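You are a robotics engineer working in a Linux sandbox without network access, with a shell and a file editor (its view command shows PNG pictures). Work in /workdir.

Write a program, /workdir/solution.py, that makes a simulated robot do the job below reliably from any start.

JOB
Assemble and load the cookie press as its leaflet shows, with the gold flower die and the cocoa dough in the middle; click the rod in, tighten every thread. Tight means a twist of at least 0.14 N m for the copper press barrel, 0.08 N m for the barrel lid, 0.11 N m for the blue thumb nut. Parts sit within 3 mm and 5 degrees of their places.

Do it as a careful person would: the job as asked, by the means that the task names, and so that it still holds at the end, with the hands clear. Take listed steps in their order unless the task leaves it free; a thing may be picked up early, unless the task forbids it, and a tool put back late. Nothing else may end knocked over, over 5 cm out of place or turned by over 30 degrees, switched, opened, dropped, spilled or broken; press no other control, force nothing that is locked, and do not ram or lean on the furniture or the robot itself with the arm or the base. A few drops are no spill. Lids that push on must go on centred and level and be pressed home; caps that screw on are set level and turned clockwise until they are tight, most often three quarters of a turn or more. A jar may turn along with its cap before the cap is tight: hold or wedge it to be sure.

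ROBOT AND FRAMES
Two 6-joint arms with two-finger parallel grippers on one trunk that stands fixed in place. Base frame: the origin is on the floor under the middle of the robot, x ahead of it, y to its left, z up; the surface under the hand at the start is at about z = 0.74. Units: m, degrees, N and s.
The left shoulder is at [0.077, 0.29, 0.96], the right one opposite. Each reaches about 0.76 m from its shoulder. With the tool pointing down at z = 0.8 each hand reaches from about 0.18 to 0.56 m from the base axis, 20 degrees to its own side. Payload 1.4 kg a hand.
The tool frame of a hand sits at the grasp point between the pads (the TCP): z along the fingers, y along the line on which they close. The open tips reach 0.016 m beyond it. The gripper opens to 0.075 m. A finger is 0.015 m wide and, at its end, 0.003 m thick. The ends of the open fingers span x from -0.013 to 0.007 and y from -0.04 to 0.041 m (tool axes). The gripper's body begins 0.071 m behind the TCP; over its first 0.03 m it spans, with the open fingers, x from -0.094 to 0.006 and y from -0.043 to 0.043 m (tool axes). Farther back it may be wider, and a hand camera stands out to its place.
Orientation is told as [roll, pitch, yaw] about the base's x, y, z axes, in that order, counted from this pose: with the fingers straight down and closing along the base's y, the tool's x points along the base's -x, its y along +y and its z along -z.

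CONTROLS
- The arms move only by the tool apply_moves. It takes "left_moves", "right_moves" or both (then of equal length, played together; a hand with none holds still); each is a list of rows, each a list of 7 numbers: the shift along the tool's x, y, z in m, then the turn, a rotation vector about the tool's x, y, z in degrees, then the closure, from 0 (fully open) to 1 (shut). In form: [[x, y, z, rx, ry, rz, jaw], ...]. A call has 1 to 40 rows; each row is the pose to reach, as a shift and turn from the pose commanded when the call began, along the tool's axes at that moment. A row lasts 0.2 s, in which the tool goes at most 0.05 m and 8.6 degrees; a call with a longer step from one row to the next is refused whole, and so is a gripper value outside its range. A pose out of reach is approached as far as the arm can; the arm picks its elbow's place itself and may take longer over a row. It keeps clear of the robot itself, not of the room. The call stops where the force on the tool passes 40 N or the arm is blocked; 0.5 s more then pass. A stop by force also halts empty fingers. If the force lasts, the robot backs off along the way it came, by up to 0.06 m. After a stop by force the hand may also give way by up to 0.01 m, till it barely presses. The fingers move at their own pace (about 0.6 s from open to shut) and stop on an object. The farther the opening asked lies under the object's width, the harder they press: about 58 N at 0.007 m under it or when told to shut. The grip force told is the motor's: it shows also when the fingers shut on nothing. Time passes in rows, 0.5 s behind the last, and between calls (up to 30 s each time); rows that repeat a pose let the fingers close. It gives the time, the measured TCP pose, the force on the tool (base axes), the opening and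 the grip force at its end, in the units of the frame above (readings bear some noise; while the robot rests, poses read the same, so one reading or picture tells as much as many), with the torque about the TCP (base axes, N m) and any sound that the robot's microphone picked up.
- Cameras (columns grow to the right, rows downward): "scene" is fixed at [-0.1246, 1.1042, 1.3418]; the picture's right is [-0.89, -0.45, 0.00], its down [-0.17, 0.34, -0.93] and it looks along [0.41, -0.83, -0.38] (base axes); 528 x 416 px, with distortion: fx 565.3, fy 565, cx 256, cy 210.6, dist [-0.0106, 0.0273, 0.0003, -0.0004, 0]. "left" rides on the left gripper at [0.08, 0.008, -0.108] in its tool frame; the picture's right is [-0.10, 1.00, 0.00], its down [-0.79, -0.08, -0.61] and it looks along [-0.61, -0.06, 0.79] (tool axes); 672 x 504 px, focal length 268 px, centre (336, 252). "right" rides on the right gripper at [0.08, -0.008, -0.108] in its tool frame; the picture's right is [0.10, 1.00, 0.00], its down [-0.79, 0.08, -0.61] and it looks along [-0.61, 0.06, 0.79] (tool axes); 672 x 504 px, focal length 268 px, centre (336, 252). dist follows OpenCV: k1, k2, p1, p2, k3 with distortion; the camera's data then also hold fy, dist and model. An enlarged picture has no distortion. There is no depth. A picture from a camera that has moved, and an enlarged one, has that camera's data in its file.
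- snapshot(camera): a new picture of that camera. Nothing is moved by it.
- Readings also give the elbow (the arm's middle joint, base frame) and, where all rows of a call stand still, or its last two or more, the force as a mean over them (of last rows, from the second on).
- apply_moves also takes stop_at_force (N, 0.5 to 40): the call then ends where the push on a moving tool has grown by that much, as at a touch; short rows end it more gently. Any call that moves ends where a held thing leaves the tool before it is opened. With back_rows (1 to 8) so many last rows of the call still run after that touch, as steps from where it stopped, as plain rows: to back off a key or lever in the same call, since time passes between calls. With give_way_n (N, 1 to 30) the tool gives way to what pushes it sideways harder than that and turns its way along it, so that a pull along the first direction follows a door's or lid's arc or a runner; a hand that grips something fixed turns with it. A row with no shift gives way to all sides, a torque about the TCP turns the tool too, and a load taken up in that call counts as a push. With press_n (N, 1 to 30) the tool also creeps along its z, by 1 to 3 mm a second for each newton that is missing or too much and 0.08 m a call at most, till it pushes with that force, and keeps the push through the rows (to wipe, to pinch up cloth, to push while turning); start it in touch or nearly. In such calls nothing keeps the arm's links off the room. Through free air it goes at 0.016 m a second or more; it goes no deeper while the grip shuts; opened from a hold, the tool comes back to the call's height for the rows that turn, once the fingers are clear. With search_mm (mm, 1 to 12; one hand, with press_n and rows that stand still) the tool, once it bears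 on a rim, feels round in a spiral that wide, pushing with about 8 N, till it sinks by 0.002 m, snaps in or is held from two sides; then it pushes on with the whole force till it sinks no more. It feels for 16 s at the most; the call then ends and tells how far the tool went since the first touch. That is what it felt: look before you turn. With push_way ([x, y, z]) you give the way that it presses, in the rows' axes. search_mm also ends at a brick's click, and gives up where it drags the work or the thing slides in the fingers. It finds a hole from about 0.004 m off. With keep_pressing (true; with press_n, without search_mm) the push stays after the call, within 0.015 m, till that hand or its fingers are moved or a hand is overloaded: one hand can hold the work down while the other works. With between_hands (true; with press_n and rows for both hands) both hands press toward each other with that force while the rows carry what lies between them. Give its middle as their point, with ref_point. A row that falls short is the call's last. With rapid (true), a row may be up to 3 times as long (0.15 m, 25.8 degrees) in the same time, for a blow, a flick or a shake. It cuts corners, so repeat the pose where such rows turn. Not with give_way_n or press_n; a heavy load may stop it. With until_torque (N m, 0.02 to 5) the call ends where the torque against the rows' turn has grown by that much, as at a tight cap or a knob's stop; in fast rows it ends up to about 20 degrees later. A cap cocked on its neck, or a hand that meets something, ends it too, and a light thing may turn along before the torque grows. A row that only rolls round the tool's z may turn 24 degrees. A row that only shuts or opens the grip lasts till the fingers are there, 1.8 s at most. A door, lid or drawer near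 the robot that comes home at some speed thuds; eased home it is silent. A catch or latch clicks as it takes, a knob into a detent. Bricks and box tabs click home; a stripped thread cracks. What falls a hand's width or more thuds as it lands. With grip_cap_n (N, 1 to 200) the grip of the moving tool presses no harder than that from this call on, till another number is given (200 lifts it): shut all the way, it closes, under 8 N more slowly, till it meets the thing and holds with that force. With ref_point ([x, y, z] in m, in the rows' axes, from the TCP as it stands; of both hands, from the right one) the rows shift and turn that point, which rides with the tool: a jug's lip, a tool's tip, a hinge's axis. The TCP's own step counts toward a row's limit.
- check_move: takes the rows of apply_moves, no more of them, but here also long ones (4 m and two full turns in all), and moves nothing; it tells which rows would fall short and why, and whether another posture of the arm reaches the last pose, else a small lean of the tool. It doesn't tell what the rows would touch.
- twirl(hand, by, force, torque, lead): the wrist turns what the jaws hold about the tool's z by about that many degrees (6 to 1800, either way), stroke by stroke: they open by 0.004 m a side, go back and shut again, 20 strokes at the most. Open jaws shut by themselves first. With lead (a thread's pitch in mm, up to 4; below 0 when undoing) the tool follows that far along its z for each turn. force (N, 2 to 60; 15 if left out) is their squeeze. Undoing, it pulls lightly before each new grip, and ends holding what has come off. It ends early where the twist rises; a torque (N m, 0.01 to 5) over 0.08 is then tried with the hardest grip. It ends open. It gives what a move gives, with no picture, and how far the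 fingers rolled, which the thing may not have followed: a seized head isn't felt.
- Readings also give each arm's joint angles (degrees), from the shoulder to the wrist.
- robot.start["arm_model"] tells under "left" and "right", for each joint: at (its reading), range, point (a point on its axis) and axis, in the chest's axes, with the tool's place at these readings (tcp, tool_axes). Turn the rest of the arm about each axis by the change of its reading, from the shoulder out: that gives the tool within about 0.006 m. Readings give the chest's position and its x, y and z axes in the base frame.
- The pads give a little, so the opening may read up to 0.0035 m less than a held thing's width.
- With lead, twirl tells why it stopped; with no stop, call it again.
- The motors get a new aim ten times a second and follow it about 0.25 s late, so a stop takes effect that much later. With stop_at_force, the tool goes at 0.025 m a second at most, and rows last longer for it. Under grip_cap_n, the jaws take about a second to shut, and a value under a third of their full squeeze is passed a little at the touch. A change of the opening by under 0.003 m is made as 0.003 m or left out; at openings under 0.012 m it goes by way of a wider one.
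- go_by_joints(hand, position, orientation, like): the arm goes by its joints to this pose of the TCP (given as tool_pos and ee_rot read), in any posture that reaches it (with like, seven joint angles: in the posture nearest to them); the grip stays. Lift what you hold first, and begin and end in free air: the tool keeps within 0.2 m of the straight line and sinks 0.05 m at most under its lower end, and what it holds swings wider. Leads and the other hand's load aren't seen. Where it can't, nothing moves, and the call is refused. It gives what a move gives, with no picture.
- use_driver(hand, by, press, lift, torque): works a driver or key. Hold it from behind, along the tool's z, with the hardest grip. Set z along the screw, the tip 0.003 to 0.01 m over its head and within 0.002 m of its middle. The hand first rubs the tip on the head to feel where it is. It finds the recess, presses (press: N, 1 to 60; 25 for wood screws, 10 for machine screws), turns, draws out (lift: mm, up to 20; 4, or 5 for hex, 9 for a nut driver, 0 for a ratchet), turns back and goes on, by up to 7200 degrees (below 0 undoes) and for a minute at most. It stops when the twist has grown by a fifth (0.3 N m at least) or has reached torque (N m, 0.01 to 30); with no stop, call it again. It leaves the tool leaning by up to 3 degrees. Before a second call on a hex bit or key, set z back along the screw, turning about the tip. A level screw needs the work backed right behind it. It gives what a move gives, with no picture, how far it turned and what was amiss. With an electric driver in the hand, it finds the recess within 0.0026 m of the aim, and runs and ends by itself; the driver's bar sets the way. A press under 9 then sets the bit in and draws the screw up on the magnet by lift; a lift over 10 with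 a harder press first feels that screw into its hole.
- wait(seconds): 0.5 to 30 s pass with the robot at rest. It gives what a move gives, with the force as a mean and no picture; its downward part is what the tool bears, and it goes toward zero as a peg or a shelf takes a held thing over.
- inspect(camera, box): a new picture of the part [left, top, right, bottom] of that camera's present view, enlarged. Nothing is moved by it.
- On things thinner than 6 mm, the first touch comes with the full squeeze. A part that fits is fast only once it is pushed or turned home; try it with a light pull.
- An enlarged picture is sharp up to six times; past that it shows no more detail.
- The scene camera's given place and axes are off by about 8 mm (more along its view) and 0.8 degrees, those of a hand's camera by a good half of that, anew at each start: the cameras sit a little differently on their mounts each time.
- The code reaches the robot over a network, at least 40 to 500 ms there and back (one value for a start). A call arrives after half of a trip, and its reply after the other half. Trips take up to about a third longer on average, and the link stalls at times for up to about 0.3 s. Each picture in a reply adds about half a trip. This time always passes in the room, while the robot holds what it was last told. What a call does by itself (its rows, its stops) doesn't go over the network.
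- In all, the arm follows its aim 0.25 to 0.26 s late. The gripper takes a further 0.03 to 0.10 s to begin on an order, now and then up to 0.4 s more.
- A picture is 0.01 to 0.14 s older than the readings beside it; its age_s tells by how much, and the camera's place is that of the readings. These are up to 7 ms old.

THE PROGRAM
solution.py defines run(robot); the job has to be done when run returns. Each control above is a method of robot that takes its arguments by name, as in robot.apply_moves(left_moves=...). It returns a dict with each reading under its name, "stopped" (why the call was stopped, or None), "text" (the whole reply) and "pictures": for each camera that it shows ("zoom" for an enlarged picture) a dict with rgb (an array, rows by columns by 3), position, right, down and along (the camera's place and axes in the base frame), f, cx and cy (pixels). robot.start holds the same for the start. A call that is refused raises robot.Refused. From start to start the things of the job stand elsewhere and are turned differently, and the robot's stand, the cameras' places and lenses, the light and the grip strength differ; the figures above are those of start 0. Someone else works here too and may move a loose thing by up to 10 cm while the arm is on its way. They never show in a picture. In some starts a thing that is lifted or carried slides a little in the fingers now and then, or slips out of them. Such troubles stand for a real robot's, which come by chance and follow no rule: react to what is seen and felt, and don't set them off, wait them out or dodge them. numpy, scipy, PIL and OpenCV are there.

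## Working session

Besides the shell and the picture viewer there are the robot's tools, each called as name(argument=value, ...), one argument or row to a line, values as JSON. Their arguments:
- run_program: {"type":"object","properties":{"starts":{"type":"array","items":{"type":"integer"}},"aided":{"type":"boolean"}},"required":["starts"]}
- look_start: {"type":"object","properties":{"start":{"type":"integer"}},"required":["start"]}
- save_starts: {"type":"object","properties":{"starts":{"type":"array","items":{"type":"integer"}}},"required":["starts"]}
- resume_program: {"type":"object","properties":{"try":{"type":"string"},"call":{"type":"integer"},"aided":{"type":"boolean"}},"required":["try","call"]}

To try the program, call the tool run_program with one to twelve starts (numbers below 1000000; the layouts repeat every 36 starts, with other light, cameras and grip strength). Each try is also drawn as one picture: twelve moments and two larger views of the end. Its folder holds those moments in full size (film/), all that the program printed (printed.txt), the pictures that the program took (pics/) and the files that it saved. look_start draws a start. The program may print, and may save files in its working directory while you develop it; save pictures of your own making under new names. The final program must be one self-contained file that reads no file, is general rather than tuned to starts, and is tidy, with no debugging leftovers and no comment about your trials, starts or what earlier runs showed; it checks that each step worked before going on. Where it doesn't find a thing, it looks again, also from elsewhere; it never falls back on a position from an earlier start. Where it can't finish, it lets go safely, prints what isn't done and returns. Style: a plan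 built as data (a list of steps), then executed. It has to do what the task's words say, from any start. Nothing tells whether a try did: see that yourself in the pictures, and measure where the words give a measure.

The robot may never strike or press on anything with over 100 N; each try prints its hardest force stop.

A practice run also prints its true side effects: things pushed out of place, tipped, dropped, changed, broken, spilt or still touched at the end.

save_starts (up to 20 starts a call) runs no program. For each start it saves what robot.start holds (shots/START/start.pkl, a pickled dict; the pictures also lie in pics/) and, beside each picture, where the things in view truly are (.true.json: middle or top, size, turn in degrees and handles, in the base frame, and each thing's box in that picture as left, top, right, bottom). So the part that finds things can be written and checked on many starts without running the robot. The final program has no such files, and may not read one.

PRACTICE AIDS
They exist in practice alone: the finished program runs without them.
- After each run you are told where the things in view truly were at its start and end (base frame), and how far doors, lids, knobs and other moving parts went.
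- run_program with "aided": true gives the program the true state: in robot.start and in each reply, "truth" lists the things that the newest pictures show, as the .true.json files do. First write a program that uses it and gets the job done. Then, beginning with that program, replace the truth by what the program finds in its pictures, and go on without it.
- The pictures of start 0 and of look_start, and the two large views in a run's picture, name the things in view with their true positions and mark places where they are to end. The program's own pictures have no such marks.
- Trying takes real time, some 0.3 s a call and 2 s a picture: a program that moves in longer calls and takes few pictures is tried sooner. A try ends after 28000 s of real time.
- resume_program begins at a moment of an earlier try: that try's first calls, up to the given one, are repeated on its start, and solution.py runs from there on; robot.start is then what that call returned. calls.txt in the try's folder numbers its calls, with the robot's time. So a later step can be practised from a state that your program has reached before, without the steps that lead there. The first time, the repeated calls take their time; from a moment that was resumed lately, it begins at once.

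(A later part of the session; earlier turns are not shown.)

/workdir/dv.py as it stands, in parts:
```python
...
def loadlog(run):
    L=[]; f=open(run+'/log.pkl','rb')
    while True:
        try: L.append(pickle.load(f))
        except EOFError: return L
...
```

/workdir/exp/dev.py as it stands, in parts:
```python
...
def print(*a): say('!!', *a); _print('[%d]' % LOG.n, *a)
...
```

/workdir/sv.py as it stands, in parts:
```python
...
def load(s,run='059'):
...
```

```bash
cd /workdir && cat src/geom.py src/shapes.py src/sight.py; cat exp/dev.py exp/full.py; cat mk.py
```

```text
import copy
import math

import cv2
import numpy as np
from scipy import ndimage, optimize, spatial
from scipy.spatial.transform import Rotation

UP = np.array([0.0, 0.0, 1.0])
FINGERS_DOWN = np.diag([-1.0, 1.0, -1.0])


def unit(v):
    v = np.asarray(v, float)
    return v / np.linalg.norm(v, axis=-1, keepdims=True)


def rot(vector):
    return cv2.Rodrigues(np.asarray(vector, float))[0]


def rotvec(matrix):
    return Rotation.from_matrix(matrix).as_rotvec()


def pose(position=(0, 0, 0), axes=np.eye(3)):
    T = np.eye(4)
    T[:3, :3], T[:3, 3] = axes, position
    return T


def inv(T):
    return pose(-T[:3, :3].T @ T[:3, 3], T[:3, :3].T)


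def apply(T, points):
    return np.asarray(points, float) @ T[:3, :3].T + T[:3, 3]


def shifted(T, shift):
    return pose(T[:3, 3] + shift, T[:3, :3])


def turned(T, vector, about):
    R = rot(vector)
    return pose(about + R @ (T[:3, 3] - about), R @ T[:3, :3])


def spun(T, degrees):
    """The pose turned about the upright through its origin by each of the angles."""
    return np.array([turned(T, UP * math.radians(angle), T[:3, 3]) for angle in degrees])


def swing(a, b):
    """Rotation vector that takes direction a to direction b."""
    c = np.cross(a, b)
    s = np.linalg.norm(c)
    return c / s * math.atan2(s, np.dot(a, b)) if s > 1e-9 else np.zeros(3)


def between(A, B, share):
    turn = rotvec(A[:3, :3].T @ B[:3, :3])
    return pose(A[:3, 3] + share * (B[:3, 3] - A[:3, 3]), A[:3, :3] @ rot(share * turn))


def gap(A, B):
    """Distance in m and angle in degrees between two poses."""
    return np.linalg.norm(A[:3, 3] - B[:3, 3]), math.degrees(np.linalg.norm(rotvec(A[:3, :3].T @ B[:3, :3])))


def wrap(angle, period=2 * math.pi):
    return (angle + period / 2) % period - period / 2


def heading(degrees):
    return np.array([math.cos(math.radians(degrees)), math.sin(math.radians(degrees)), 0.0])


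def hand_axes(yaw, pitch=0.0, roll=0.0):
    """Tool axes, fingers down, then rolled, pitched and yawed (degrees)."""
    return Rotation.from_euler("xyz", [roll, pitch, yaw], degrees=True).as_matrix() @ FINGERS_DOWN


def rpy(axes):
    return Rotation.from_matrix(axes @ FINGERS_DOWN).as_euler("xyz", degrees=True)


def turns_about(axis, angles):
    """Rotation matrices about one axis for an array of angles."""
    K = np.array([[0, -axis[2], axis[1]], [axis[2], 0, -axis[0]], [-axis[1], axis[0], 0]])
    a = np.asarray(angles, float)[..., None, None]
    return np.eye(3) + np.sin(a) * K + (1 - np.cos(a)) * (K @ K)


def angle_about(axis, a, b):
    """Signed angle from a to b, seen along the axis."""
    along = (a @ axis) * (b @ axis)
    return np.arctan2(np.cross(a, b) @ axis, np.sum(a * b, -1) - along)


class Chain:
    """Kinematics of one arm, in the base frame and in radians."""

    def __init__(self, model, chest):
        used = [0, 1, 3, 4, 5, 6]
        self.q0 = np.radians(model["at"])[used]
        self.low, self.high = np.radians(model["range"])[used].T
        self.points = apply(chest, model["point"])[used]
        self.axes = unit(np.array(model["axis"])[used] @ chest[:3, :3].T)
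        u, _, v = np.linalg.svd(np.array(model["tool_axes"]).T)
        self.tool = chest @ pose(model["tcp"], u @ v)
        self.wrist = self.points[4] + self.axes[4] * (self.axes[4] @ (self.points[5] - self.points[4]))

    def moved(self, T):
        chain = copy.copy(self)
        chain.points, chain.axes = apply(T, self.points), self.axes @ T[:3, :3].T
        chain.tool, chain.wrist = T @ self.tool, apply(T, self.wrist)
        return chain

    def links(self, q):
        """The displacement of each link from where the model gives it: [..., 6, 4, 4]."""
        q = np.asarray(q, float)
        out, T = [], np.eye(4)
        for j in range(6):
            step = np.zeros(q.shape[:-1] + (4, 4))
            step[..., :3, :3] = turns_about(self.axes[j], q[..., j] - self.q0[j])
            step[..., :3, 3] = self.points[j] - step[..., :3, :3] @ self.points[j]
            step[..., 3, 3] = 1
            T = T @ step
            out.append(T)
        return np.stack(out, -3)

    def forward(self, q):
        return self.links(q)[..., 5, :, :] @ self.tool

    def solve(self, T):
        """Elbow-up joint angles for tool poses, and the room (rad) left to the nearest limit or to full stretch."""
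        D = np.asarray(T) @ inv(self.tool)
        a, p = self.axes, self.points
        wrist = D[..., :3, :3] @ self.wrist + D[..., :3, 3]
        d1 = angle_about(a[0], self.wrist - p[0], wrist - p[0])
        back = turns_about(a[0], -d1)
        R = back @ D[..., :3, :3]
        wrist = (back @ (wrist - p[0])[..., None])[..., 0] + p[0]
        roll_axis = R @ a[5]
        side = np.cross(a[4], a[5]) @ a[1]
        d5 = (np.arcsin(np.clip(roll_axis @ a[1], -1, 1)) - math.asin(a[5] @ a[1])) * np.sign(side)
        R5 = turns_about(a[4], d5)
        pitch = angle_about(a[1], R5 @ a[5], roll_axis)
        Rp = turns_about(a[1], pitch)
        d6 = angle_about(a[5], a[4], np.swapaxes(Rp @ R5, -1, -2) @ R @ a[4])
        reach = wrist - Rp @ (self.wrist - p[3]) - p[1]
        flat = np.eye(3) - np.outer(a[1], a[1])
        upper, fore = flat @ (p[2] - p[1]), flat @ (p[3] - p[2])
        lu, lf = np.linalg.norm(upper), np.linalg.norm(fore)
        cosine = (np.sum((reach @ flat) ** 2, -1) - lu ** 2 - lf ** 2) / (2 * lu * lf)
        bend = angle_about(a[1], upper, fore)
        d3 = np.sign(bend) * np.arccos(np.clip(cosine, -1, 1)) - bend
        d2 = angle_about(a[1], upper + turns_about(a[1], d3) @ fore, reach)
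        q = self.q0 + np.stack([d1, d2, d3, pitch - d2 - d3, d5, d6], -1)
        middle = (self.low + self.high) / 2
        q = middle + wrap(q - middle)
        return q, np.minimum(np.minimum(q - self.low, self.high - q).min(-1), 1.5 * (1 - np.abs(cosine)))


def rounded(length, width, radius):
    a = np.radians([0, 30, 60, 90])
    corner = np.array([length, width]) / 2 - radius + radius * np.stack([np.cos(a), np.sin(a)], 1)
    half = np.vstack([corner, corner[::-1] * [-1, 1]])
    return np.vstack([half, -half])


def rectangle(length, width):
    return np.array([(1, 1), (-1, 1), (-1, -1), (1, -1)]) * [length / 2, width / 2]


FOOT = Turned([(39, 0), (40, 0), (40, 3), (28.5, 15.6), (28.5, 32), (27.5, 33), (25.7, 33), (24.5, 31.5), (24.5, 17),
               (20, 17), (20, 13), (25, 13)], [1, 2, 5, 6, 9, 10], [2, 3])
DIE = Turned([(0, 0), (22.5, 0), (23.5, 1), (23.5, 6.8), (20.3, 6.8), (20.3, 1.9), (0, 1.9)], [2, 3, 4, 5], [2])
BARREL = Turned([(22, 0), (23.2, 0), (23.7, 0.9), (23.7, 9), (24, 9.2), (24, 97.5), (26.5, 100), (24, 101), (24, 111.3),
                 (23.3, 112), (22, 112)], [0, 2, 6, 7, 9, 10], [4, 7])
DOUGH = Turned([(0, 0), (18, 0), (19.5, 1.6), (19.5, 25.2), (18.3, 28.6), (10, 29.7), (0, 30)], [], [2], soft=[1, 2, 3, 4])
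PISTON = Turned([(0, 0), (19.5, 0), (20.5, 1.4), (20.5, 10), (19.5, 11), (9, 11), (9, 26), (6.35, 26), (5.3, 25), (5.3, 11),
                 (0, 11)], [2, 3, 4, 6, 7, 8], [2, 5])
SHAFT = Turned([(0, 0), (5, 0), (5, 71.9), (0, 71.9)], [1, 2], [1])
SQUARE = prism(rectangle(7.07, 7.07), 72, 82, uprights=True, floor=False)
STUD = Turned([(0, 82.1), (2.85, 82.1), (2.85, 84.5), (2.85, 92.5), (2, 94), (0, 94)], [4], [2, 3])
LID = Turned([(25, 0), (27, 0), (28.2, 1.5), (28.2, 12.8), (26.7, 15.4), (10.9, 15.4), (9.9, 22.3), (6.5, 22.3), (5.6, 21.3),
              (5.6, 12), (25, 12)], [4, 5, 6, 7, 8], [2], soft=[1, 2, 3])
HANDLE = prism(rounded(88, 20, 8), 0, 12, [rectangle(9, 9)])
NUT = Turned([(0, 0), (11.5, 0), (12.6, 1.5), (12.6, 12.7), (11.5, 14.7), (6, 16.8), (0, 17)], [], [2], soft=[1, 2, 3, 4, 5])
PLATE = Turned([(0, 0), (62, 0), (83, 8), (83, 11), (76, 11), (60, 3.7), (0, 3.7)], [3], [])
ROD_HOLDER = prism(rectangle(56, 56), 0, 32, uprights=True)
DIE_HOLDER = prism(rectangle(236, 60), 0, 12, uprights=True)
SHELF = prism(rectangle(300, 920), 820, 895)


CELL = 0.003
GRID = np.dstack(np.meshgrid(np.arange(0.12, 0.9, CELL), np.arange(-0.42, 0.68, CELL), indexing="ij"))


def over(value, limit, softness=0.06):
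    return 0.5 + 0.5 * np.tanh((value - limit) / softness)


def from_above(picture, height):
    """The picture laid on a level plane: colours (red/green, blue/green, brightness; logs, the table's taken off) and weights."""
    if height not in picture.maps:
        points = np.dstack([GRID, np.full(GRID.shape[:2], TABLE + height)])
        seen = apply(inv(picture.T), points)
        pixels = picture.project(seen)
        shown = picture.shows(pixels) & (seen[..., 2] > 0.03) & ~picture.hides(pixels)
        far = np.linalg.norm(seen, axis=-1)
        weight = shown * ((picture.T[2, 3] - TABLE) / far) ** 3 * 0.3 / far
        r, g, b = np.moveaxis(np.log(picture.sample(picture.smooth, pixels) + 8), -1, 0)
        colour = np.dstack([r - g, b - g, (r + g + b) / 3])
        middle = shown & (np.abs(GRID - [0.43, 0.15]) < [0.17, 0.28]).all(-1)
        colour -= np.median(colour[middle], 0) if middle.sum() > 300 else np.nan
        picture.maps[height] = np.nan_to_num(colour).astype(np.float32), (weight * np.isfinite(colour[..., 0])).astype(np.float32)
    return picture.maps[height]


def colour_map(pictures, height, test):
    """How far each cell passes a colour test, over all the pictures, and how well it was seen."""
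    maps = [from_above(picture, height) for picture in pictures]
    weight = sum(w for _, w in maps)
    return sum(test(*np.moveaxis(colour, -1, 0)) * w for colour, w in maps) / (weight + 1e-3), weight


def patches(pictures, look, count, near=None):
    """Level poses (best first) at which a patch of the look's colour and size stands out from what is round it."""
    share, _ = colour_map(pictures, look.height, look.colour)
    length, width = look.size
    half = int((length / 2 + 0.02) / CELL)
    offsets = np.dstack(np.mgrid[-half:half + 1, -half:half + 1]) * CELL
    yaws = np.radians(np.arange(0, 180, 1 / length if length > width else 180))
    scores = []
    for yaw in yaws:
        along, across = np.moveaxis(np.abs(offsets @ rot(yaw * UP)[:2, :2]), -1, 0)
        out = np.hypot(np.maximum(along - (length - width) / 2, 0), across) - width / 2
        inside, rim = out < -0.001, (out > 0.004) & (out < 0.016)
        scores.append(cv2.filter2D(share, -1, (inside / inside.sum() - look.apart * rim / rim.sum()).astype(np.float32)))
    best, way = np.max(scores, 0), np.argmax(scores, 0)
    if near is not None:
        best[np.linalg.norm(GRID - near[0][:2], axis=-1) > near[1]] = 0
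    found = []
    while len(found) < count and best.max() > 0.15:
        at = np.unravel_index(best.argmax(), best.shape)
        found.append((pose([*GRID[at], TABLE], rot(yaws[way[at]] * UP)), best[at]))
        best[np.linalg.norm(GRID - GRID[at], axis=-1) < 0.4 * length + 0.01] = 0
    return found


class Look:
    """How a thing shows from above: a test of its colour, its size and the height it shows at (mm), and the ways it may lie."""

    def __init__(self, colour, size, height, lies=(np.eye(4),), apart=1.0):
        self.colour, self.lies, self.apart = colour, lies, apart
        self.size, self.height = np.array(size) / 1000, height / 1000


def blue(r, b, light):
    return over(b - r, 0.45)


def wooden(r, b, light):
    return over(r - b, 0.35) * over(-r, -0.36)


def bare(r, b, light):
    return over(-abs(r - b), -0.07, 0.02) * over(light, -0.7)


def lying(radius, length, slope):
    """The two ways in which a round thing lies along x, with its own x down."""
    flat = pose([0, 0, radius], rot([0, math.radians(90 - slope), 0])) @ pose([0, 0, -length / 2])
    return flat, pose(axes=rot(math.pi * UP)) @ flat


LOOKS = {
    "foot": Look(blue, (80, 80), 12),
    "lid": Look(blue, (56, 56), 12),
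    "nut": Look(blue, (27, 27), 12),
    "die holder": Look(lambda r, b, light: over(r - b, 0.12) / 2 + over(r - b, 0.35) / 2, (248, 60), 12),
    "die": Look(lambda r, b, light: over(-b - r, 0.3), (47, 47), 25),
    "plate": Look(lambda r, b, light: np.clip(0.4 + 2.5 * light + 2 * np.clip(r - b, -0.2, 0.2), -0.5, 1), (164, 164), 10),
    "cocoa": Look(lambda r, b, light: over(r, 0.19) * over(-light, 0.22, 0.1), (39, 39), 25),
    "honey": Look(lambda r, b, light: over(-b, 0.22) * over(light, -0.15, 0.1), (39, 39), 25),
    "barrel": Look(lambda r, b, light: over(r, 0.33) * over(-b, 0.22), (118, 50), 25, lying(0.0252, 0.112, 1.5)),
    "rod holder": Look(wooden, (62, 62), 25, spun(np.eye(4), (0, 30, 60))),
    "handle": Look(lambda r, b, light: over(r, 0.17) * over(-light, 0.05, 0.1), (88, 20), 12),
    "piston": Look(lambda r, b, light: np.clip(0.5 + 1.5 * light, -1, 1.5) * over(-abs(r - b), -0.2), (41, 41), 12),
}


import pickle, time, base64, zlib, os
np.set_printoptions(precision=2, suppress=True, linewidth=200)
class Logged:
    def __init__(self, robot):
        self._r = robot; self.Refused = robot.Refused; self.start = robot.start
        self._f = open('log.pkl', 'wb'); self.n = 0; self.t = 0; self.truth = robot.start.get('truth')
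        self._put('start', {}, robot.start)
    def _put(self, name, kw, r):
        r = dict(r); r['pictures'] = {k: {a: b for a, b in v.items() if a != 'rgb'} for k, v in (r.get('pictures') or {}).items()}
        pickle.dump((self.n, name, kw, r), self._f); self._f.flush()
    def note(self, tag, data):
        pickle.dump((self.n, 'note', tag, data), self._f); self._f.flush()
    def __getattr__(self, name):
        f = getattr(self._r, name)
        def call(**kw):
            t0 = time.time(); r = f(**kw); r['real'] = time.time() - t0; self.n += 1; self.t = r.get('t', self.t); self._put(name, kw, r); [say('  HEARD', l) for l in r['text'].splitlines() if 'heard' in l]; r['stopped'] and say('  STOPPED', r['stopped']); self.truth = r.get('truth', self.truth); return r
        return call
def say(*a):
    with open('trace.txt', 'a') as f: _print('[%d]' % LOG.n, *a, file=f)
_print = print
def print(*a): say('!!', *a); _print('[%d]' % LOG.n, *a)
NAMES = {'cookie press foot': 'foot', 'flower die': 'die', 'star die': 'other die', 'ribbon die': 'other die', 'honey dough round': 'honey',
         'cocoa dough round': 'cocoa', 'press piston': 'piston', 'press handle': 'handle', 'copper press barrel': 'barrel', 'piston rod': 'rod',
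         'barrel lid': 'lid', 'blue thumb nut': 'nut', 'dough plate': 'plate', 'rod holder': 'rod holder', 'die holder': 'die holder'}
def true_things(truth):
    out = []; had = set()
    for t in truth:
        n = NAMES.get(t['name']); key = (t['name'], tuple(t['centre']))
        if not n or key in had: continue
        had.add(key)
        th = Thing(n); c = np.array(t['centre']); R = rot(UP * math.radians(t['yaw']))
        if n == 'barrel':
            R = R @ rot(UP * math.pi) @ rot([0, math.radians(88.5), 0]); th.T = pose([c[0], c[1], 0.7652] - 0.056 * R[:, 2], R)
        else:
            z = {'die': .76, 'other die': .76, 'honey': .7437, 'cocoa': .7437, 'rod': .748}.get(n, .74)
            th.T = pose([c[0], c[1], z], R @ rot(UP * math.pi / 2) if n == 'die holder' else R)
        out.append(th)
    return out
def tell_truth(*names):
    LOG.snapshot(camera='scene')
    for t in LOG.truth or []:
        if NAMES.get(t['name']) in names: say('   true', NAMES[t['name']], t['centre'], 'yaw', t['yaw'], 'tilt', t.get('tilt'), t.get('foot_top_z'))
def draw(pic, solids, covers=(), img=None, col=(255, 0, 255)):
    img = pic.rgb.copy() if img is None else img
    o, P, t, g = visible_edges(pic, solids, covers, spacing=6)
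    if len(o):
        for x, y in edge_pixels(pic, [T for _, T in solids], o, P, t)[0]: cv2.circle(img, (int(x * 16), int(y * 16)), 14, col, -1, cv2.LINE_AA, 4)
    return img
_find = World.find
def find(self, picture, thing, spread, *a, **kw):
    guess = kw.get('guess'); guess = self.pose_of(thing) if guess is None else guess
    fit = _find(self, picture, thing, spread, *a, **kw)
    if not hasattr(picture, 'n'): picture.n = LOG.n
    LOG.note('find', dict(n=picture.n, name=thing.name, C=picture.T, guess=guess, T=fit and fit.T, support=fit and fit.support, tool=picture.arm.tool, side=picture.arm.side, width=picture.arm.width, spread=spread))
    if fit and picture.zoom > 1.05:
        picture.drawn = draw(picture, thing.solids(inv(picture.T) @ fit.T), self.covers(picture, thing), getattr(picture, 'drawn', None), (0, 255, 0) if thing.grip is not None else (255, 0, 255))
        cv2.imwrite('fit_%03d.jpg' % picture.n, picture.drawn[..., ::-1])
        if VERBOSE: say('  find', thing.name, 'sup %.2f seen %.0f' % (fit.support, fit.seen * 1000), 'shift', (thing.middle(fit.T) - thing.middle(guess)) * 1000, 'turn', np.degrees(rotvec(fit.T[:3, :3] @ guess[:3, :3].T)))
    return fit
World.find = find
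VERBOSE = True
class Saver(pickle.Pickler):
    def persistent_id(self, o):
        if isinstance(o, Logged): return ('robot',)
        if isinstance(o, (Turned, Block, Part)) :
            for k, v in globals().items():
                if v is o: return ('global', k)
            for k, v in PARTS.items():
                if v is o: return ('part', k)
        if isinstance(o, Picture): return ('none',)
        if isinstance(o, type) and globals().get(o.__name__) is o and o.__module__ == World.__module__: return ('global', o.__name__)
class Loader(pickle.Unpickler):
    def persistent_load(self, p):
        return LOG if p[0] == 'robot' else None if p[0] == 'none' else PARTS[p[1]] if p[0] == 'part' else globals()[p[1]]
def save_state(job, tag):
    with open('state_%s.pkl' % tag, 'wb') as f: Saver(f, 2).dump((LOG.n, job))
    say('== state', tag, 't %.0f real %.0f s' % (LOG.t, time.time() - T0))
def load_state():
    import io
    n, job = Loader(io.BytesIO(zlib.decompress(base64.b64decode(STATE)))).load(); LOG.n = n
    return job
def begin(robot):
    global LOG, T0
    LOG = Logged(robot); T0 = time.time()
    return LOG
_send = Arm.send
def send(self, aims, **options):
    before = self.reading, self.aim, self.adrift
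    _send(self, aims, **options)
    LOG.note('send', dict(side=self.side, q0=before[0], aim0=before[1], adrift=before[2], aims=aims, q1=self.reading, options=options, force=self.force, torque=self.torque, held=self.held and self.held.name))
Arm.send = send

def traced(cls, name, show):
    f = getattr(cls, name)
    def g(self, *a, **kw):
        r = f(self, *a, **kw)
        say(' ', name, *show(self, r, *a, **kw)); return r
    setattr(cls, name, g)
traced(Hands, 'take', lambda s, r, thing, move: (thing.name, move.arm.side, 'cost %.1f lean %.0f' % (move.cost, tilt(move.start @ move.grasp @ pose(axes=FINGERS_DOWN))), 'w %.1f f %.1f' % (move.arm.width * 1000, move.arm.squeeze),
       'grip err', (inv(thing.grip) @ inv(move.grasp))[:3, 3] * 1000, np.degrees(rotvec((inv(thing.grip) @ inv(move.grasp))[:3, :3]))))
traced(Hands, 'lower', lambda s, r, arm, start, end, step: ('from %.1f to %.1f reached %.1f' % tuple((z - TABLE) * 1000 for z in (start[2, 3], end[2, 3], r)), 'off', (arm.held.T - end)[:2, 3] * 1000, 'tilt %.1f' % tilt(arm.held.T), 'F', arm.force))
traced(Hands, 'twist', lambda s, r, arm, thing, grip, angles, push, limit: (thing.name, 'asked %.0f screwed %.0f' % (angles[-1], thing.screwed), 'result', r, 'tq', arm.torque, 'F', arm.force, 'w %.1f' % (arm.width * 1000)))
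traced(Job, 'in_place', lambda s, r, thing, arm=None: (thing.name, r, (inv(s.foot.T) @ thing.T)[:3, 3] * 1000, 'tilt %.1f' % tilt(inv(s.foot.T) @ thing.T)))
traced(Planner, 'choose_site', lambda s, r: (r[0].side, s.site, [t.name for t in r[1]]))
traced(Job, 'read_square', lambda s, r, arm, rod: ('yaw %.1f' % (azimuth(rod.T[:3, 0]) % 90),))
traced(Job, 'level', lambda s, r, arm, thing: (thing.name, '%.1f' % (r * 1000), 'tilt %.1f' % tilt(thing.T)))
traced(Arm, 'flick', lambda s, r, depth: ('aim z %.1f' % ((apply(s.chain.forward(s.aim + s.offsets), PALM_POINT)[2] - TABLE - 0.215) * 1000),))
def dev_run(robot, first=0, last=len(PLAN)):
    import traceback
    robot = begin(robot)
    job = load_state() if STATE else Job(robot)
    for count, (action, name) in list(enumerate(PLAN))[first:last]:
        try:
            say('== step', count, action, name)
            job.do(action, name)
            save_state(job, '%02d' % (count + 1))
        except (Trouble, robot.Refused):
            say(traceback.format_exc())
            job.give_up()
            print('Not done from', action, name)
            return job
        except Exception:
            print(traceback.format_exc()[-900:])
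            return job
    print('done t %.0f real %.0f' % (LOG.t, time.time() - T0))
    return job
def run(robot):
    dev_run(robot)
import sys,base64,zlib
# mk.py exp/file.py [state.pkl]
src=''.join(open(f'/workdir/src/{m}.py').read() for m in open('/workdir/src/ORDER').read().split())
if len(sys.argv)>1:
    src+=open('/workdir/exp/dev.py').read()
    src+='STATE = %r\n'%(base64.b64encode(zlib.compress(open(sys.argv[2],'rb').read())) if len(sys.argv)>2 else None)
    src+=open(sys.argv[1]).read()
compile(src,'solution.py','exec')
open('/workdir/solution.py','w').write(src)
```

```bash
cd /workdir && cat src/edges.py; cat dry.py; cat tr.sh; ls runs | tail -5; ls runs/067* | head -40
```

```text
class Picture:
    """One picture with its pinhole data. Points are given in the camera's frame."""

    def __init__(self, data):
        self.rgb = np.asarray(data["rgb"])[..., :3]
        self.f, self.centre = data["f"], np.array([data["cx"], data["cy"]]) - 0.5
        self.size = np.array(self.rgb.shape[1::-1])
        self.zoom = self.f / 267.6
        self.smooth = cv2.GaussianBlur(self.rgb.astype(np.float32), (0, 0), 0.8)
        self.maps = {}
        gx, gy = (cv2.Sobel(self.smooth, cv2.CV_32F, dx, 1 - dx) / 8 for dx in (1, 0))
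        xx, yy, xy = (np.einsum("ijk,ijk->ij", a, b) for a, b in ((gx, gx), (gy, gy), (gx, gy)))
        self.grain = max(math.sqrt(np.median(xx + yy)), 0.9)
        self.edge_ways = np.dstack([xx - yy, 2 * xy]) / (xx + yy + (3 * self.grain + 1.5) ** 2)[..., None]

    def project(self, points):
        return self.f * points[..., :2] / np.maximum(points[..., 2:], 1e-3) + self.centre

    def rays(self, pixels):
        flat = (np.asarray(pixels, float) - self.centre) / self.f
        return np.concatenate([flat, np.ones(flat.shape[:-1] + (1,))], -1)

    def shows(self, pixels, margin=3):
        return np.all((pixels >= margin) & (pixels < self.size - margin - 1), -1)

    def hides(self, pixels):
        """Which pixels show the camera's own hand."""
        mask = np.zeros(self.rgb.shape[:2], np.uint8)
        for shape, T in self.hand:
            cv2.fillConvexPoly(mask, cv2.convexHull(np.int32(self.project(apply(T, shape.corners)))), 1)
        return self.sample(cv2.dilate(mask, np.ones((9, 9), np.uint8)), pixels) > 0

    def sample(self, image, pixels):
        pixels = pixels.astype(np.float32)
        return cv2.remap(image, pixels[..., 0], pixels[..., 1], cv2.INTER_LINEAR, borderMode=cv2.BORDER_REPLICATE)

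    def contrast(self, pixels, normals, reach):
        """Strength of the colour change along each normal, in half-pixel steps out to +-reach."""
        steps = np.arange(-2 * reach - 2, 2 * reach + 3) / 2
        colour = self.sample(self.smooth, pixels[:, None] + steps[None, :, None] * normals[:, None])
        return steps[2:-2], np.linalg.norm(colour[:, 4:] - colour[:, :-4], axis=-1) / 2


class Turned:
    """A solid of revolution about z. The section runs anticlockwise in (r, z), in mm.

    rings and walls name the corners and the sides of the section that show as edges; soft rings show in outline only."""

    def __init__(self, section, rings, walls, soft=()):
        self.section = np.array(section, float) / 1000
        self.rings, self.walls, self.soft = list(rings) + list(soft), walls, soft
        self.radius, self.height = self.section.max(0)
        hull = spatial.ConvexHull(np.vstack([self.section, self.section * [-1, 1]]))
        self.faces = hull.equations[hull.equations[:, 0] > -1e-9]
        self.corners = np.array([(r * math.cos(a), r * math.sin(a), z) for r, z in hull.points[hull.vertices] if r > 0
                                 for a in np.arange(10) * math.pi / 5])

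    def distance(self, points):
        flat = np.stack([np.hypot(points[..., 0], points[..., 1]), points[..., 2]], -1)
        return (flat @ self.faces[:, :2].T + self.faces[:, 2]).max(-1)

    def outline(self, eye, spacing):
        points, tangents, groups = [], [], []
        for i in self.rings:
            r, z = self.section[i]
            count = max(16, int(2 * math.pi * r / spacing))
            a = np.arange(count) * 2 * math.pi / count
            if i in self.soft:
                out = eye[0] * np.cos(a) + eye[1] * np.sin(a) - r
                facing = [dz * out - dr * (eye[2] - z) for dr, dz in np.diff(self.section[i - 1:i + 2], axis=0)]
                a = a[facing[0] * facing[1] < 0]
            points.append(np.stack([r * np.cos(a), r * np.sin(a), np.full(len(a), z)], 1))
            tangents.append(np.stack([-np.sin(a), np.cos(a), np.zeros(len(a))], 1))
            groups.append(np.full(len(a), i))
        for i in self.walls:
            (r0, z0), (r1, z1) = self.section[i], self.section[i + 1]
            cosine = (r0 + (r1 - r0) / (z1 - z0) * (eye[2] - z0)) / max(np.hypot(eye[0], eye[1]), 1e-6)
            if abs(cosine) < 1:
                count = max(2, int(math.hypot(r1 - r0, z1 - z0) / spacing))
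                for a in math.atan2(eye[1], eye[0]) + np.array([1, -1]) * math.acos(cosine):
                    p0, p1 = (np.array([r * math.cos(a), r * math.sin(a), z]) for r, z in ((r0, z0), (r1, z1)))
                    points.append(p0 + (np.arange(count)[:, None] + 0.5) / count * (p1 - p0))
                    tangents.append(np.tile(unit(p1 - p0), (count, 1)))
                    groups.append(np.full(count, 100 + i))
        return np.concatenate(points), np.concatenate(tangents), np.concatenate(groups)

    def hides(self, points, eye):
        """Which points the solid hides from the eye."""
        way = unit(eye - points)
        far = np.linalg.norm(eye - points, axis=1)
        a0 = np.sum(way[:, :2] ** 2, 1)
        b0 = np.sum(way[:, :2] * points[:, :2], 1)
        c0 = np.sum(points[:, :2] ** 2, 1)
        hidden = np.zeros(len(points), bool)
        with np.errstate(all="ignore"):
            for (r0, z0), (r1, z1) in zip(self.section, np.roll(self.section, -1, 0)):
                if abs(z1 - z0) < 1e-6:
                    t = (z0 - points[:, 2]) / way[:, 2]
                    r = np.sqrt(a0 * t * t + 2 * b0 * t + c0)
                    hidden |= (t > 6e-4) & (t < far) & (r > min(r0, r1)) & (r < max(r0, r1))
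                    continue
                slope = (r1 - r0) / (z1 - z0)
                r, dr = r0 + slope * (points[:, 2] - z0), slope * way[:, 2]
                a, b, c = a0 - dr * dr, b0 - r * dr, c0 - r * r
                root = np.sqrt(b * b - a * c)
                for t in ((-b - root) / a, (-b + root) / a):
                    z = points[:, 2] + t * way[:, 2]
                    hidden |= (t > 6e-4) & (t < far) & (z > min(z0, z1)) & (z < max(z0, z1))
        return hidden


class Block:
    """The convex hull of some corners, with the straight lines on it that show as edges, in mm."""

    def __init__(self, corners, lines=()):
        self.corners = np.array(corners, float) / 1000
        self.faces = np.unique(spatial.ConvexHull(self.corners).equations.round(9), axis=0)
        self.lines = np.array(lines, float).reshape(-1, 2, 3) / 1000
        self.radius = np.linalg.norm(self.corners[:, :2], axis=1).max()
        self.height = self.corners[:, 2].max()

    def distance(self, points):
        return (points @ self.faces[:, :3].T + self.faces[:, 3]).max(-1)

    def outline(self, eye, spacing):
        points, tangents = [np.zeros((0, 3))], [np.zeros((0, 3))]
        for a, b in self.lines:
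            count = max(1, int(np.linalg.norm(b - a) / spacing))
            points.append(a + (np.arange(count)[:, None] + 0.5) / count * (b - a))
            tangents.append(np.tile(unit(b - a), (count, 1)))
        points = np.concatenate(points)
        return points, np.concatenate(tangents), np.zeros(len(points), int)

    def hides(self, points, eye):
        with np.errstate(all="ignore"):
            rate = unit(eye - points) @ self.faces[:, :3].T
            t = -(points @ self.faces[:, :3].T + self.faces[:, 3]) / rate
        enter = np.where(rate < 0, t, 0).max(1)
        leave = np.where(rate > 0, t, np.inf).min(1)
        return (leave > np.maximum(enter, 0) + 6e-4) & (enter < np.linalg.norm(eye - points, axis=1))


def prism(plan, bottom, top, marks=(), uprights=False, floor=True):
    """An upright block over a convex plan; marks are further outlines on its top."""
    loops = [np.c_[loop, np.full(len(loop), z)] for loop, z in [(plan, bottom), (plan, top)] + [(m, top) for m in marks]]
    lines = [pair for loop in loops[0 if floor else 1:] for pair in zip(loop, np.roll(loop, -1, 0))]
    return Block(np.vstack(loops[:2]), lines + (list(zip(loops[0], loops[1])) if uprights else []))


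def visible_edges(picture, solids, covers=(), spacing=5.0):
    """Edge points of (shape, pose) pairs that the picture shows: (owner, point, tangent, group)."""
    found = []
    for k, (shape, T) in enumerate(solids):
        points, tangents, groups = shape.outline(inv(T)[:3, 3], spacing * max(T[2, 3], 0.03) / picture.f)
        seen = apply(T, points)
        keep = np.flatnonzero(picture.shows(picture.project(seen)) & (seen[:, 2] > 0.02))
        for other, place in list(solids) + list(covers):
            back = inv(place)
            keep = keep[~other.hides(apply(back, seen[keep]), back[:3, 3])]
        found.append((np.full(len(keep), k), points[keep], tangents[keep], groups[keep]))
    return [np.concatenate(column) for column in zip(*found)]


def edge_pixels(picture, poses, owner, points, tangents):
    """Where edge points fall in the picture, and their normals there."""
    T = np.asarray(poses)[owner]
    seen = np.einsum("nij,nj->ni", T[:, :3, :3], points) + T[:, :3, 3]
    pixels = picture.project(seen)
    along = picture.project(seen + 1e-4 * np.einsum("nij,nj->ni", T[:, :3, :3], tangents)) - pixels
    return pixels, unit(np.stack([along[:, 1], -along[:, 0] + 1e-12], 1))


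def nearest_edges(picture, pixels, normals, reach):
    """Offset of the likeliest edge along each normal, and how sure it is (0 to 1)."""
    steps, strength = picture.contrast(pixels, normals, reach + 1)
    left, middle, right = strength[:, :-2], strength[:, 1:-1], strength[:, 2:]
    peak = (middle >= left) & (middle > right)
    merit = np.where(peak, middle / (middle + 12) * np.exp(-0.5 * (steps[1:-1] / (0.7 * reach)) ** 2), 0)
    best = merit.argmax(1)
    rows = np.arange(len(best))
    l, m, r = left[rows, best], middle[rows, best], right[rows, best]
    offset = steps[1:-1][best] + 0.25 * (l - r) / np.minimum(l - 2 * m + r, -1e-6)
    sure = np.clip((m - 1.6 * picture.grain) / (2 * picture.grain + 3), 0, 1) * (merit[rows, best] > 0)
    offset = np.where(sure > 0, offset, 0)
    return offset, sure * picture.shows(pixels + offset[:, None] * normals)


class Fit:
    """A pose found in a picture. support is the share of the expected edges that are there."""

    def __init__(self, T, support, seen, doubt):
        self.T, self.support, self.seen, self.doubt = T, support, seen, doubt
        self.merit = support - 0.006 * doubt


def likely_shifts(picture, solids, covers, frame, spread, count):
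    """Shifts (in the frame's axes) at which the outline of the solids matches the picture best."""
    poses = [T for _, T in solids]
    owner, points, tangents, _ = visible_edges(picture, solids, covers, 3.0)
    if len(owner) < 12:
        return []
    few = np.linspace(0, len(owner) - 1, min(len(owner), 140)).astype(int)
    owner, points, tangents = owner[few], points[few], tangents[few]
    pixels, normals = edge_pixels(picture, poses, owner, points, tangents)
    ways = np.stack([normals[:, 0] ** 2 - normals[:, 1] ** 2, 2 * normals[:, 0] * normals[:, 1]], 1)
    seen = np.einsum("nij,nj->ni", np.array(poses)[owner, :3, :3], points) + np.array(poses)[owner, :3, 3]
    motion = np.stack([picture.project(seen + 1e-4 * axis * s) - pixels for axis, s in zip(frame[:3, :3].T, spread)], -1) / 1e-4
    rates, axes = np.linalg.eigh(np.einsum("nik,nil->kl", motion, motion) / len(motion))
    rates = np.sqrt(np.maximum(rates, 1e-9))
    step = max(1.5, 3 * rates.max() / 16)
    grid = [np.linspace(-3, 3, 2 * n + 1) if n else np.zeros(1) for n in np.rint(3 * rates / step).astype(int)]
    tries = np.stack(np.meshgrid(*grid, indexing="ij"), -1).reshape(-1, 3)
    tries = tries[np.sum(tries ** 2, 1) <= 9.5]
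    shifts = tries @ axes.T * spread
    field = cv2.GaussianBlur(picture.edge_ways, (0, 0), 0.55 * step) * max(1.0, step / 3)
    at = picture.project(seen + (shifts @ frame[:3, :3].T)[:, None])
    score = np.einsum("tnk,nk->t", picture.sample(field, at), ways) / len(ways) - 0.005 * np.sum(tries ** 2, 1)
    best = []
    while len(best) < count and score.max() > -1:
        k = score.argmax()
        best.append((shifts[k], step))
        score[np.linalg.norm((tries - tries[k]) * rates, axis=1) < 2.5 * step] = -2
    return best


def locate(picture, body, guess, frame, spread, covers=(), count=3):
    """Fit a rigid body, a list of (shape, pose), to the picture's edges.

    guess is its likely pose; spread gives how far it may be off along and about the axes of frame."""
    spread = np.asarray(spread, float)

    def placed(x):
        T = frame @ pose(x[:3], rot(x[3:])) @ inv(frame) @ guess
        return T, [(shape, T @ at) for shape, at in body]

    fits = []
    for shift, step in likely_shifts(picture, placed(np.zeros(6))[1], covers, frame, spread[:3], count):
        x = np.r_[shift, np.zeros(3)]
        reaches = [int(r) for r in np.rint(np.geomspace(max(2 * step, 2 + picture.zoom), 2, 7))] + [2, 2]
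        for k, reach in enumerate(reaches):
            T, solids = placed(x)
            poses = [at for _, at in solids]
            if k in (0, 4):
                owner, points, tangents, _ = visible_edges(picture, solids, covers, 3.0)
            if len(owner) < 12:
                break
            pixels, normals = edge_pixels(picture, poses, owner, points, tangents)
            offset, sure = nearest_edges(picture, pixels, normals, reach)
            weight = sure / (1 + (offset / (0.3 * reach)) ** 2)
            seen = np.einsum("nij,nj->ni", np.array(poses)[owner, :3, :3], points) + np.array(poses)[owner, :3, 3]
            pull = np.c_[normals, -np.sum(normals * seen[:, :2], 1) / seen[:, 2]] * picture.f / seen[:, 2:]
            J = np.hstack([pull @ frame[:3, :3], np.cross(seen - apply(frame, x[:3]), pull) @ frame[:3, :3]])
            noise = (0.2 * reach) ** 2 + (6e-5 * picture.f / seen[:, 2].mean()) ** 2
            weight = weight / noise * min(0.5, 60 / len(weight))
            H = J.T @ (weight[:, None] * J) + np.diag(spread ** -2)
            x = x + np.linalg.solve(H, J.T @ (weight * offset) - x / spread ** 2)
        else:
            near = math.hypot(0.85, 1.8e-4 * picture.f / seen[:, 2].mean())
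            support = np.mean(sure * np.exp(-0.5 * (offset / near) ** 2))
            fits.append(Fit(placed(x)[0], support, 3.0 * len(owner) * seen[:, 2].mean() / picture.f, np.sum((x / spread) ** 2)))
    return max(fits, key=lambda fit: fit.merit, default=None)
from dv import *
from t24 import truth
import traceback
class Dry:
    class Refused(Exception): pass
    def __init__(s):
        s.start=Fake('runs/059_start1').start; s.n=0; s.t=0; s.q={}; s.cart={}; s.aim={}; s.w={'left':.075,'right':.075}; s.f={'left':0,'right':0}; s.low=(1,); s.step=None
    def bind(s,job):
        s.job=job
        for a in job.world.arms: s.q[a.side]=s.aim[a.side]=a.reading.copy()
    def reply(s,text='',tq=0):
        r={'stopped':None,'text':text}; s.n+=1; s.t+=0.7
        for a in s.job.world.arms:
            T=a.told.forward(s.q[a.side])
            for k,v in dict(tool_pos=T[:3,3],ee_rot=rpy(T[:3,:3]),width=s.w[a.side],grasp_force=s.f[a.side],ft_force=[0,0,0],torque=[0,0,tq]).items(): r[a.side+'_'+k]=v
        return r
    def wait(s,seconds): return s.reply(tq=s.tq)
    def apply_moves(s,left_moves=None,right_moves=None,**kw):
        side='left' if left_moves else 'right'; rows=np.array(left_moves or right_moves); a=getattr(s.job.world,side); T=s.cart.setdefault(side,a.told.forward(s.aim[side])); s.t+=0.2*len(rows); s.cart[side]=T@pose(rows[-1,:3],rot(np.radians(rows[-1,3:6])))
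        for r in rows:
            s.aim[side],room=a.told.solve(T@pose(r[:3],rot(np.radians(r[3:6]))))
            if room<-0.04 and s.low!=s.step: s.low=s.step; print('   out of range',s.step,'%.2f'%room,np.degrees(s.aim[side]).round(),[f.name for f in traceback.extract_stack()][1:-2])
            s.q[side]=np.clip(s.q[side],s.aim[side]-FRICTION,s.aim[side]+FRICTION)
        if 'grip_cap_n' in kw: s.q[side]=s.aim[side].copy()
        w=0.0751*(1-rows[-1,6]); want=getattr(s,'want',0)
        s.w[side],s.f[side]=(max(w,want-0.001),3) if w<want and (w==0 or want>0.035 and w>want-.004) else (w,0)
        if w==0 and a.anchored: s.w[side]=0.009
        s.tq=0.3 if s.step and s.step[0]=='screw' and s.job.world.named(s.step[1]).screwed>360*THREADS[s.step[1]].turns-65 else 0
        return s.reply('heard: snap' if s.step and s.step[0]=='click' and kw.get('rapid') else '',s.tq)
def layout(W,s):
    cal=pickle.load(open(f'cal/{s if 1<=s<=12 else 4}.pkl','rb')); W.table=cal['table']
    if 1<=s<=12: W.things=[Thing(n,T) for n,T in cal['things'] if n!='clutter']+[Thing('clutter',pose(TABLE*UP),[Block(c*1000)]) for c in cal['clutter']]
    else:
        W.things=true_things(truth(s)); names=[t.name for t in W.things]
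        if 'rod holder' not in names: W.things.append(Thing('rod holder',shifted(W.named('rod').T,-0.008*UP)))
        if 'rod' not in names: W.things.append(Thing('rod',shifted(W.named('rod holder').T,0.008*UP)))
        x=min(min(t.corners()[:,0].min() for t in W.things)-0.02,np.mean([t.middle()[0] for t in W.things])-0.195)
        W.table=spatial.ConvexHull([(x,-.27),(x,.6),(.85,.6),(.85,-.27)]).equations
Hands.close_up=lambda s,*a: None
def _spot(s,arm,thing,*a,**k): s.world.robot.t+=0.3
Hands.spot=_spot; Hands.feel=lambda s,arm: None; Job.read_square=lambda *a: None
Job.level=lambda s,arm,thing: -thing.screwed/360*THREADS[thing.name].pitch
_shut=Hands.shut
def shut(s,arm,thing,force): s.world.robot.want=PARTS[thing.name].width; return _shut(s,arm,thing,force)
Hands.shut=shut
_take=Hands.take
def take(s,thing,move):
    OUT.append('%s:%s%.0f/%.0f'%(thing.name[:3],move.arm.side[0].upper(),tilt(move.start@move.grasp@pose(axes=FINGERS_DOWN)),move.cost)); return _take(s,thing,move)
Hands.take=take
_sw=Planner.sweep
def sweep(s,*a):
    r=_sw(s,*a)
    if s.world.robot.step[0]=='screw': OUT.append('<%d>'%(5*len(r)))
    return r
Planner.sweep=sweep
for s in map(int,sys.argv[1:] if __name__=='__main__' else []):
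    r=Dry(); job=Job(r); r.bind(job); layout(job.world,s); OUT=[]; t0=time.time()
    try:
        for r.step in PLAN[1:]:
            getattr(job,r.step[0])(r.step[1])
            if len(sys.argv)==2: OUT.append('[%d %.0f]'%(r.n,r.t))
            if r.step[0]=='stand': OUT.append('%s@%.2f,%.2f'%(job.worker.side[0],*job.planner.site[:2]))
        err=''
    except Exception as e:
        err='FAIL %s %r %s'%(r.step,e,[f'{f.name}:{f.lineno}' for f in traceback.extract_tb(e.__traceback__)][1:])
    print(s,'%.0fs'%(time.time()-t0),r.n,'%.0f'%r.t,' '.join(OUT),err,flush=True)
#!/bin/bash
# tr.sh run [from] [to] [f]
awk -v a=${2:-0} -v b=${3:-99999} -v f=${4:-0} '{n=substr($1,2,length($1)-2)+0} n>=a && n<=b && (f || $2!="find") && $3!="state"' runs/$1/trace.txt | sed 's/  */ /g; s/\[ /[/g; s/ \]/]/g' | cut -c1-170
067_start4
067_start5
067_start6
068_start5
069_start5
runs/067_start1:
calls.txt
film
film.png
fit_052.jpg
fit_056.jpg
fit_061.jpg
fit_063.jpg
fit_073.jpg
fit_075.jpg
fit_082.jpg
fit_089.jpg
fit_091.jpg
fit_092.jpg
fit_095.jpg
fit_106.jpg
fit_107.jpg
fit_109.jpg
fit_111.jpg
fit_117.jpg
fit_127.jpg
fit_129.jpg
fit_130.jpg
fit_133.jpg
fit_150.jpg
fit_151.jpg
fit_153.jpg
fit_154.jpg
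fit_157.jpg
fit_172.jpg
fit_186.jpg
fit_199.jpg
fit_217.jpg
fit_218.jpg
fit_221.jpg
fit_225.jpg
fit_234.jpg
fit_236.jpg
fit_244.jpg
fit_247.jpg
```

```bash
cd /workdir && cat dv.py | head -40; cat > t46.py <<'E'
from dv import *
import collections,re
c=collections.Counter()
for s in range(1,7):
    f=open(f'runs/067_start{s}/log.pkl','rb')
    while True:
        try: n,name,kw,r=pickle.load(f)
        except EOFError: break
        if name in('note','start'): continue
        for l in r['text'].splitlines():
            k=re.sub(r'-?\d+\.?\d*','#',l)[:150]
            if not re.match(r'(left|right)_|t:|chest',k): c[k,]+=1
for k,v in c.most_common(40): print(v,k)
E
python3 t46.py
```

```text
import sys,json,pickle,glob,os,time
for _m in open('/workdir/src/ORDER').read().split(): exec(compile(open(f'/workdir/src/{_m}.py').read(),f'/workdir/src/{_m}.py','exec'))
_s=open('/workdir/exp/dev.py').read(); exec(_s[_s.index('NAMES ='):_s.index('def tell_truth')]); exec(_s[_s.index('def draw'):_s.index('_find =')])
from PIL import Image
np.set_printoptions(precision=2,suppress=True,linewidth=200)
def picdata(f):
    d=json.load(open(f[:-4]+'.json')); d['rgb']=np.array(Image.open(f).convert('RGB')); return d
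def loadpic(f):
    d=picdata(f); p=Picture(d); p.T=camera_pose(d); p.name=f
    return p
def loadlog(run):
    L=[]; f=open(run+'/log.pkl','rb')
    while True:
        try: L.append(pickle.load(f))
        except EOFError: return L
class Fake:
    def __init__(s,run):
        s.L=loadlog(run); s.start=dict(s.L[0][3]); s.start['pictures']={h:picdata(f'{run}/pics/000_{h}.png') for h in ('left','right')}
def savemont(imgs,out='v/a.png',cols=3,scale=1):
    if scale!=1: imgs=[cv2.resize(i,None,fx=scale,fy=scale,interpolation=cv2.INTER_AREA) for i in imgs]
    h=max(i.shape[0] for i in imgs); w=max(i.shape[1] for i in imgs); rows=(len(imgs)+cols-1)//cols
    M=np.zeros((h*rows,w*cols,3),np.uint8)
    for k,i in enumerate(imgs): M[(k//cols)*h:(k//cols)*h+i.shape[0],(k%cols)*w:(k%cols)*w+i.shape[1]]=i
    Image.fromarray(M).save(out)
class Loader(pickle.Unpickler):
    def persistent_load(self, p):
        return None if p[0] in('robot','none') else PARTS[p[1]] if p[0] == 'part' else globals()[p[1]]
def loadstate(f): return Loader(open(f,'rb')).load()[1]
def picfiles(run,L):
    fs=sorted([f for f in glob.glob(run+'/pics/*.png') if not os.path.basename(f).startswith('000')],key=lambda f:int(os.path.basename(f).split('_')[0]))
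    return dict(zip([x[0] for x in L if x[1] in('inspect','snapshot')],fs))
2515 ("left joints allow a turn about the tool's z of: [#, #]",)
684 ('# times; it has an f, cx and cy of its own',)
620 ("right joints allow a turn about the tool's z of: [#, #]",)
371 ('stops so far: #',)
235 ('taken',)
8 ("left hand out of reach, approached as far as the arm can: row # (row #: the arm would meet the robot's body; short by # m and # degrees)",)
6 ('heard: thud',)
4 ('heard: snap',)
3 ('left hand out of reach, approached as far as the arm can: row # (row #: joint # at its end (# is at the shoulder); short by # m and # degrees)',)
1 ("stopped in row # (left hand): the arm was blocked (arm near the robot's body); the commanded pose is now the measured one",)
1 ('stopped in row # (right hand): the arm was blocked (hand on something outside); the commanded pose is now the measured one',)
```

```bash
cd /workdir && cat > t46.py <<'E'
from dv import *
for s in range(1,7):
    for n,name,kw,r in loadlog(f'runs/067_start{s}'):
        if name in('note','start'): continue
        for l in r['text'].splitlines():
            if 'out of reach' in l or 'blocked' in l or 'thud' in l: print(s,n,len(kw.get('left_moves',kw.get('right_moves',[]))),l[:200])
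E
python3 t46.py; grep -h "out of reach" runs/0[456]*/calls.txt | head
```

```text
1 281 2 heard: thud
2 265 2 heard: thud
3 243 2 heard: thud
4 242 2 heard: thud
5 281 2 heard: thud
5 459 30 stopped in row 30 (left hand): the arm was blocked (arm near the robot's body); the commanded pose is now the measured one
5 462 3 left hand out of reach, approached as far as the arm can: row 2 (row 2: the arm would meet the robot's body; short by 0.011 m and 1.0 degrees)
5 464 10 left hand out of reach, approached as far as the arm can: row 4 (row 4: the arm would meet the robot's body; short by 0.004 m and 0.0 degrees)
5 465 5 left hand out of reach, approached as far as the arm can: row 5 (row 5: the arm would meet the robot's body; short by 0.006 m and 0.0 degrees)
5 466 5 left hand out of reach, approached as far as the arm can: row 4 (row 4: the arm would meet the robot's body; short by 0.003 m and 0.0 degrees)
5 467 6 left hand out of reach, approached as far as the arm can: row 6 (row 6: the arm would meet the robot's body; short by 0.009 m and 0.0 degrees)
5 468 6 left hand out of reach, approached as far as the arm can: row 6 (row 6: the arm would meet the robot's body; short by 0.01 m and 1.0 degrees)
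5 469 7 left hand out of reach, approached as far as the arm can: row 6 (row 6: the arm would meet the robot's body; short by 0.008 m and 1.0 degrees)
5 470 9 left hand out of reach, approached as far as the arm can: row 5 (row 5: the arm would meet the robot's body; short by 0.007 m and 1.0 degrees)
5 471 12 left hand out of reach, approached as far as the arm can: row 2 (row 2: joint 4 at its end (1 is at the shoulder); short by 0.023 m and 3.0 degrees)
5 472 21 left hand out of reach, approached as far as the arm can: row 1 (row 1: joint 4 at its end (1 is at the shoulder); short by 0.03 m and 5.0 degrees)
5 474 26 left hand out of reach, approached as far as the arm can: row 1 (row 1: joint 4 at its end (1 is at the shoulder); short by 0.032 m and 4.0 degrees)
6 226 2 heard: thud
6 596 1 stopped in row 1 (right hand): the arm was blocked (hand on something outside); the commanded pose is now the measured one
```

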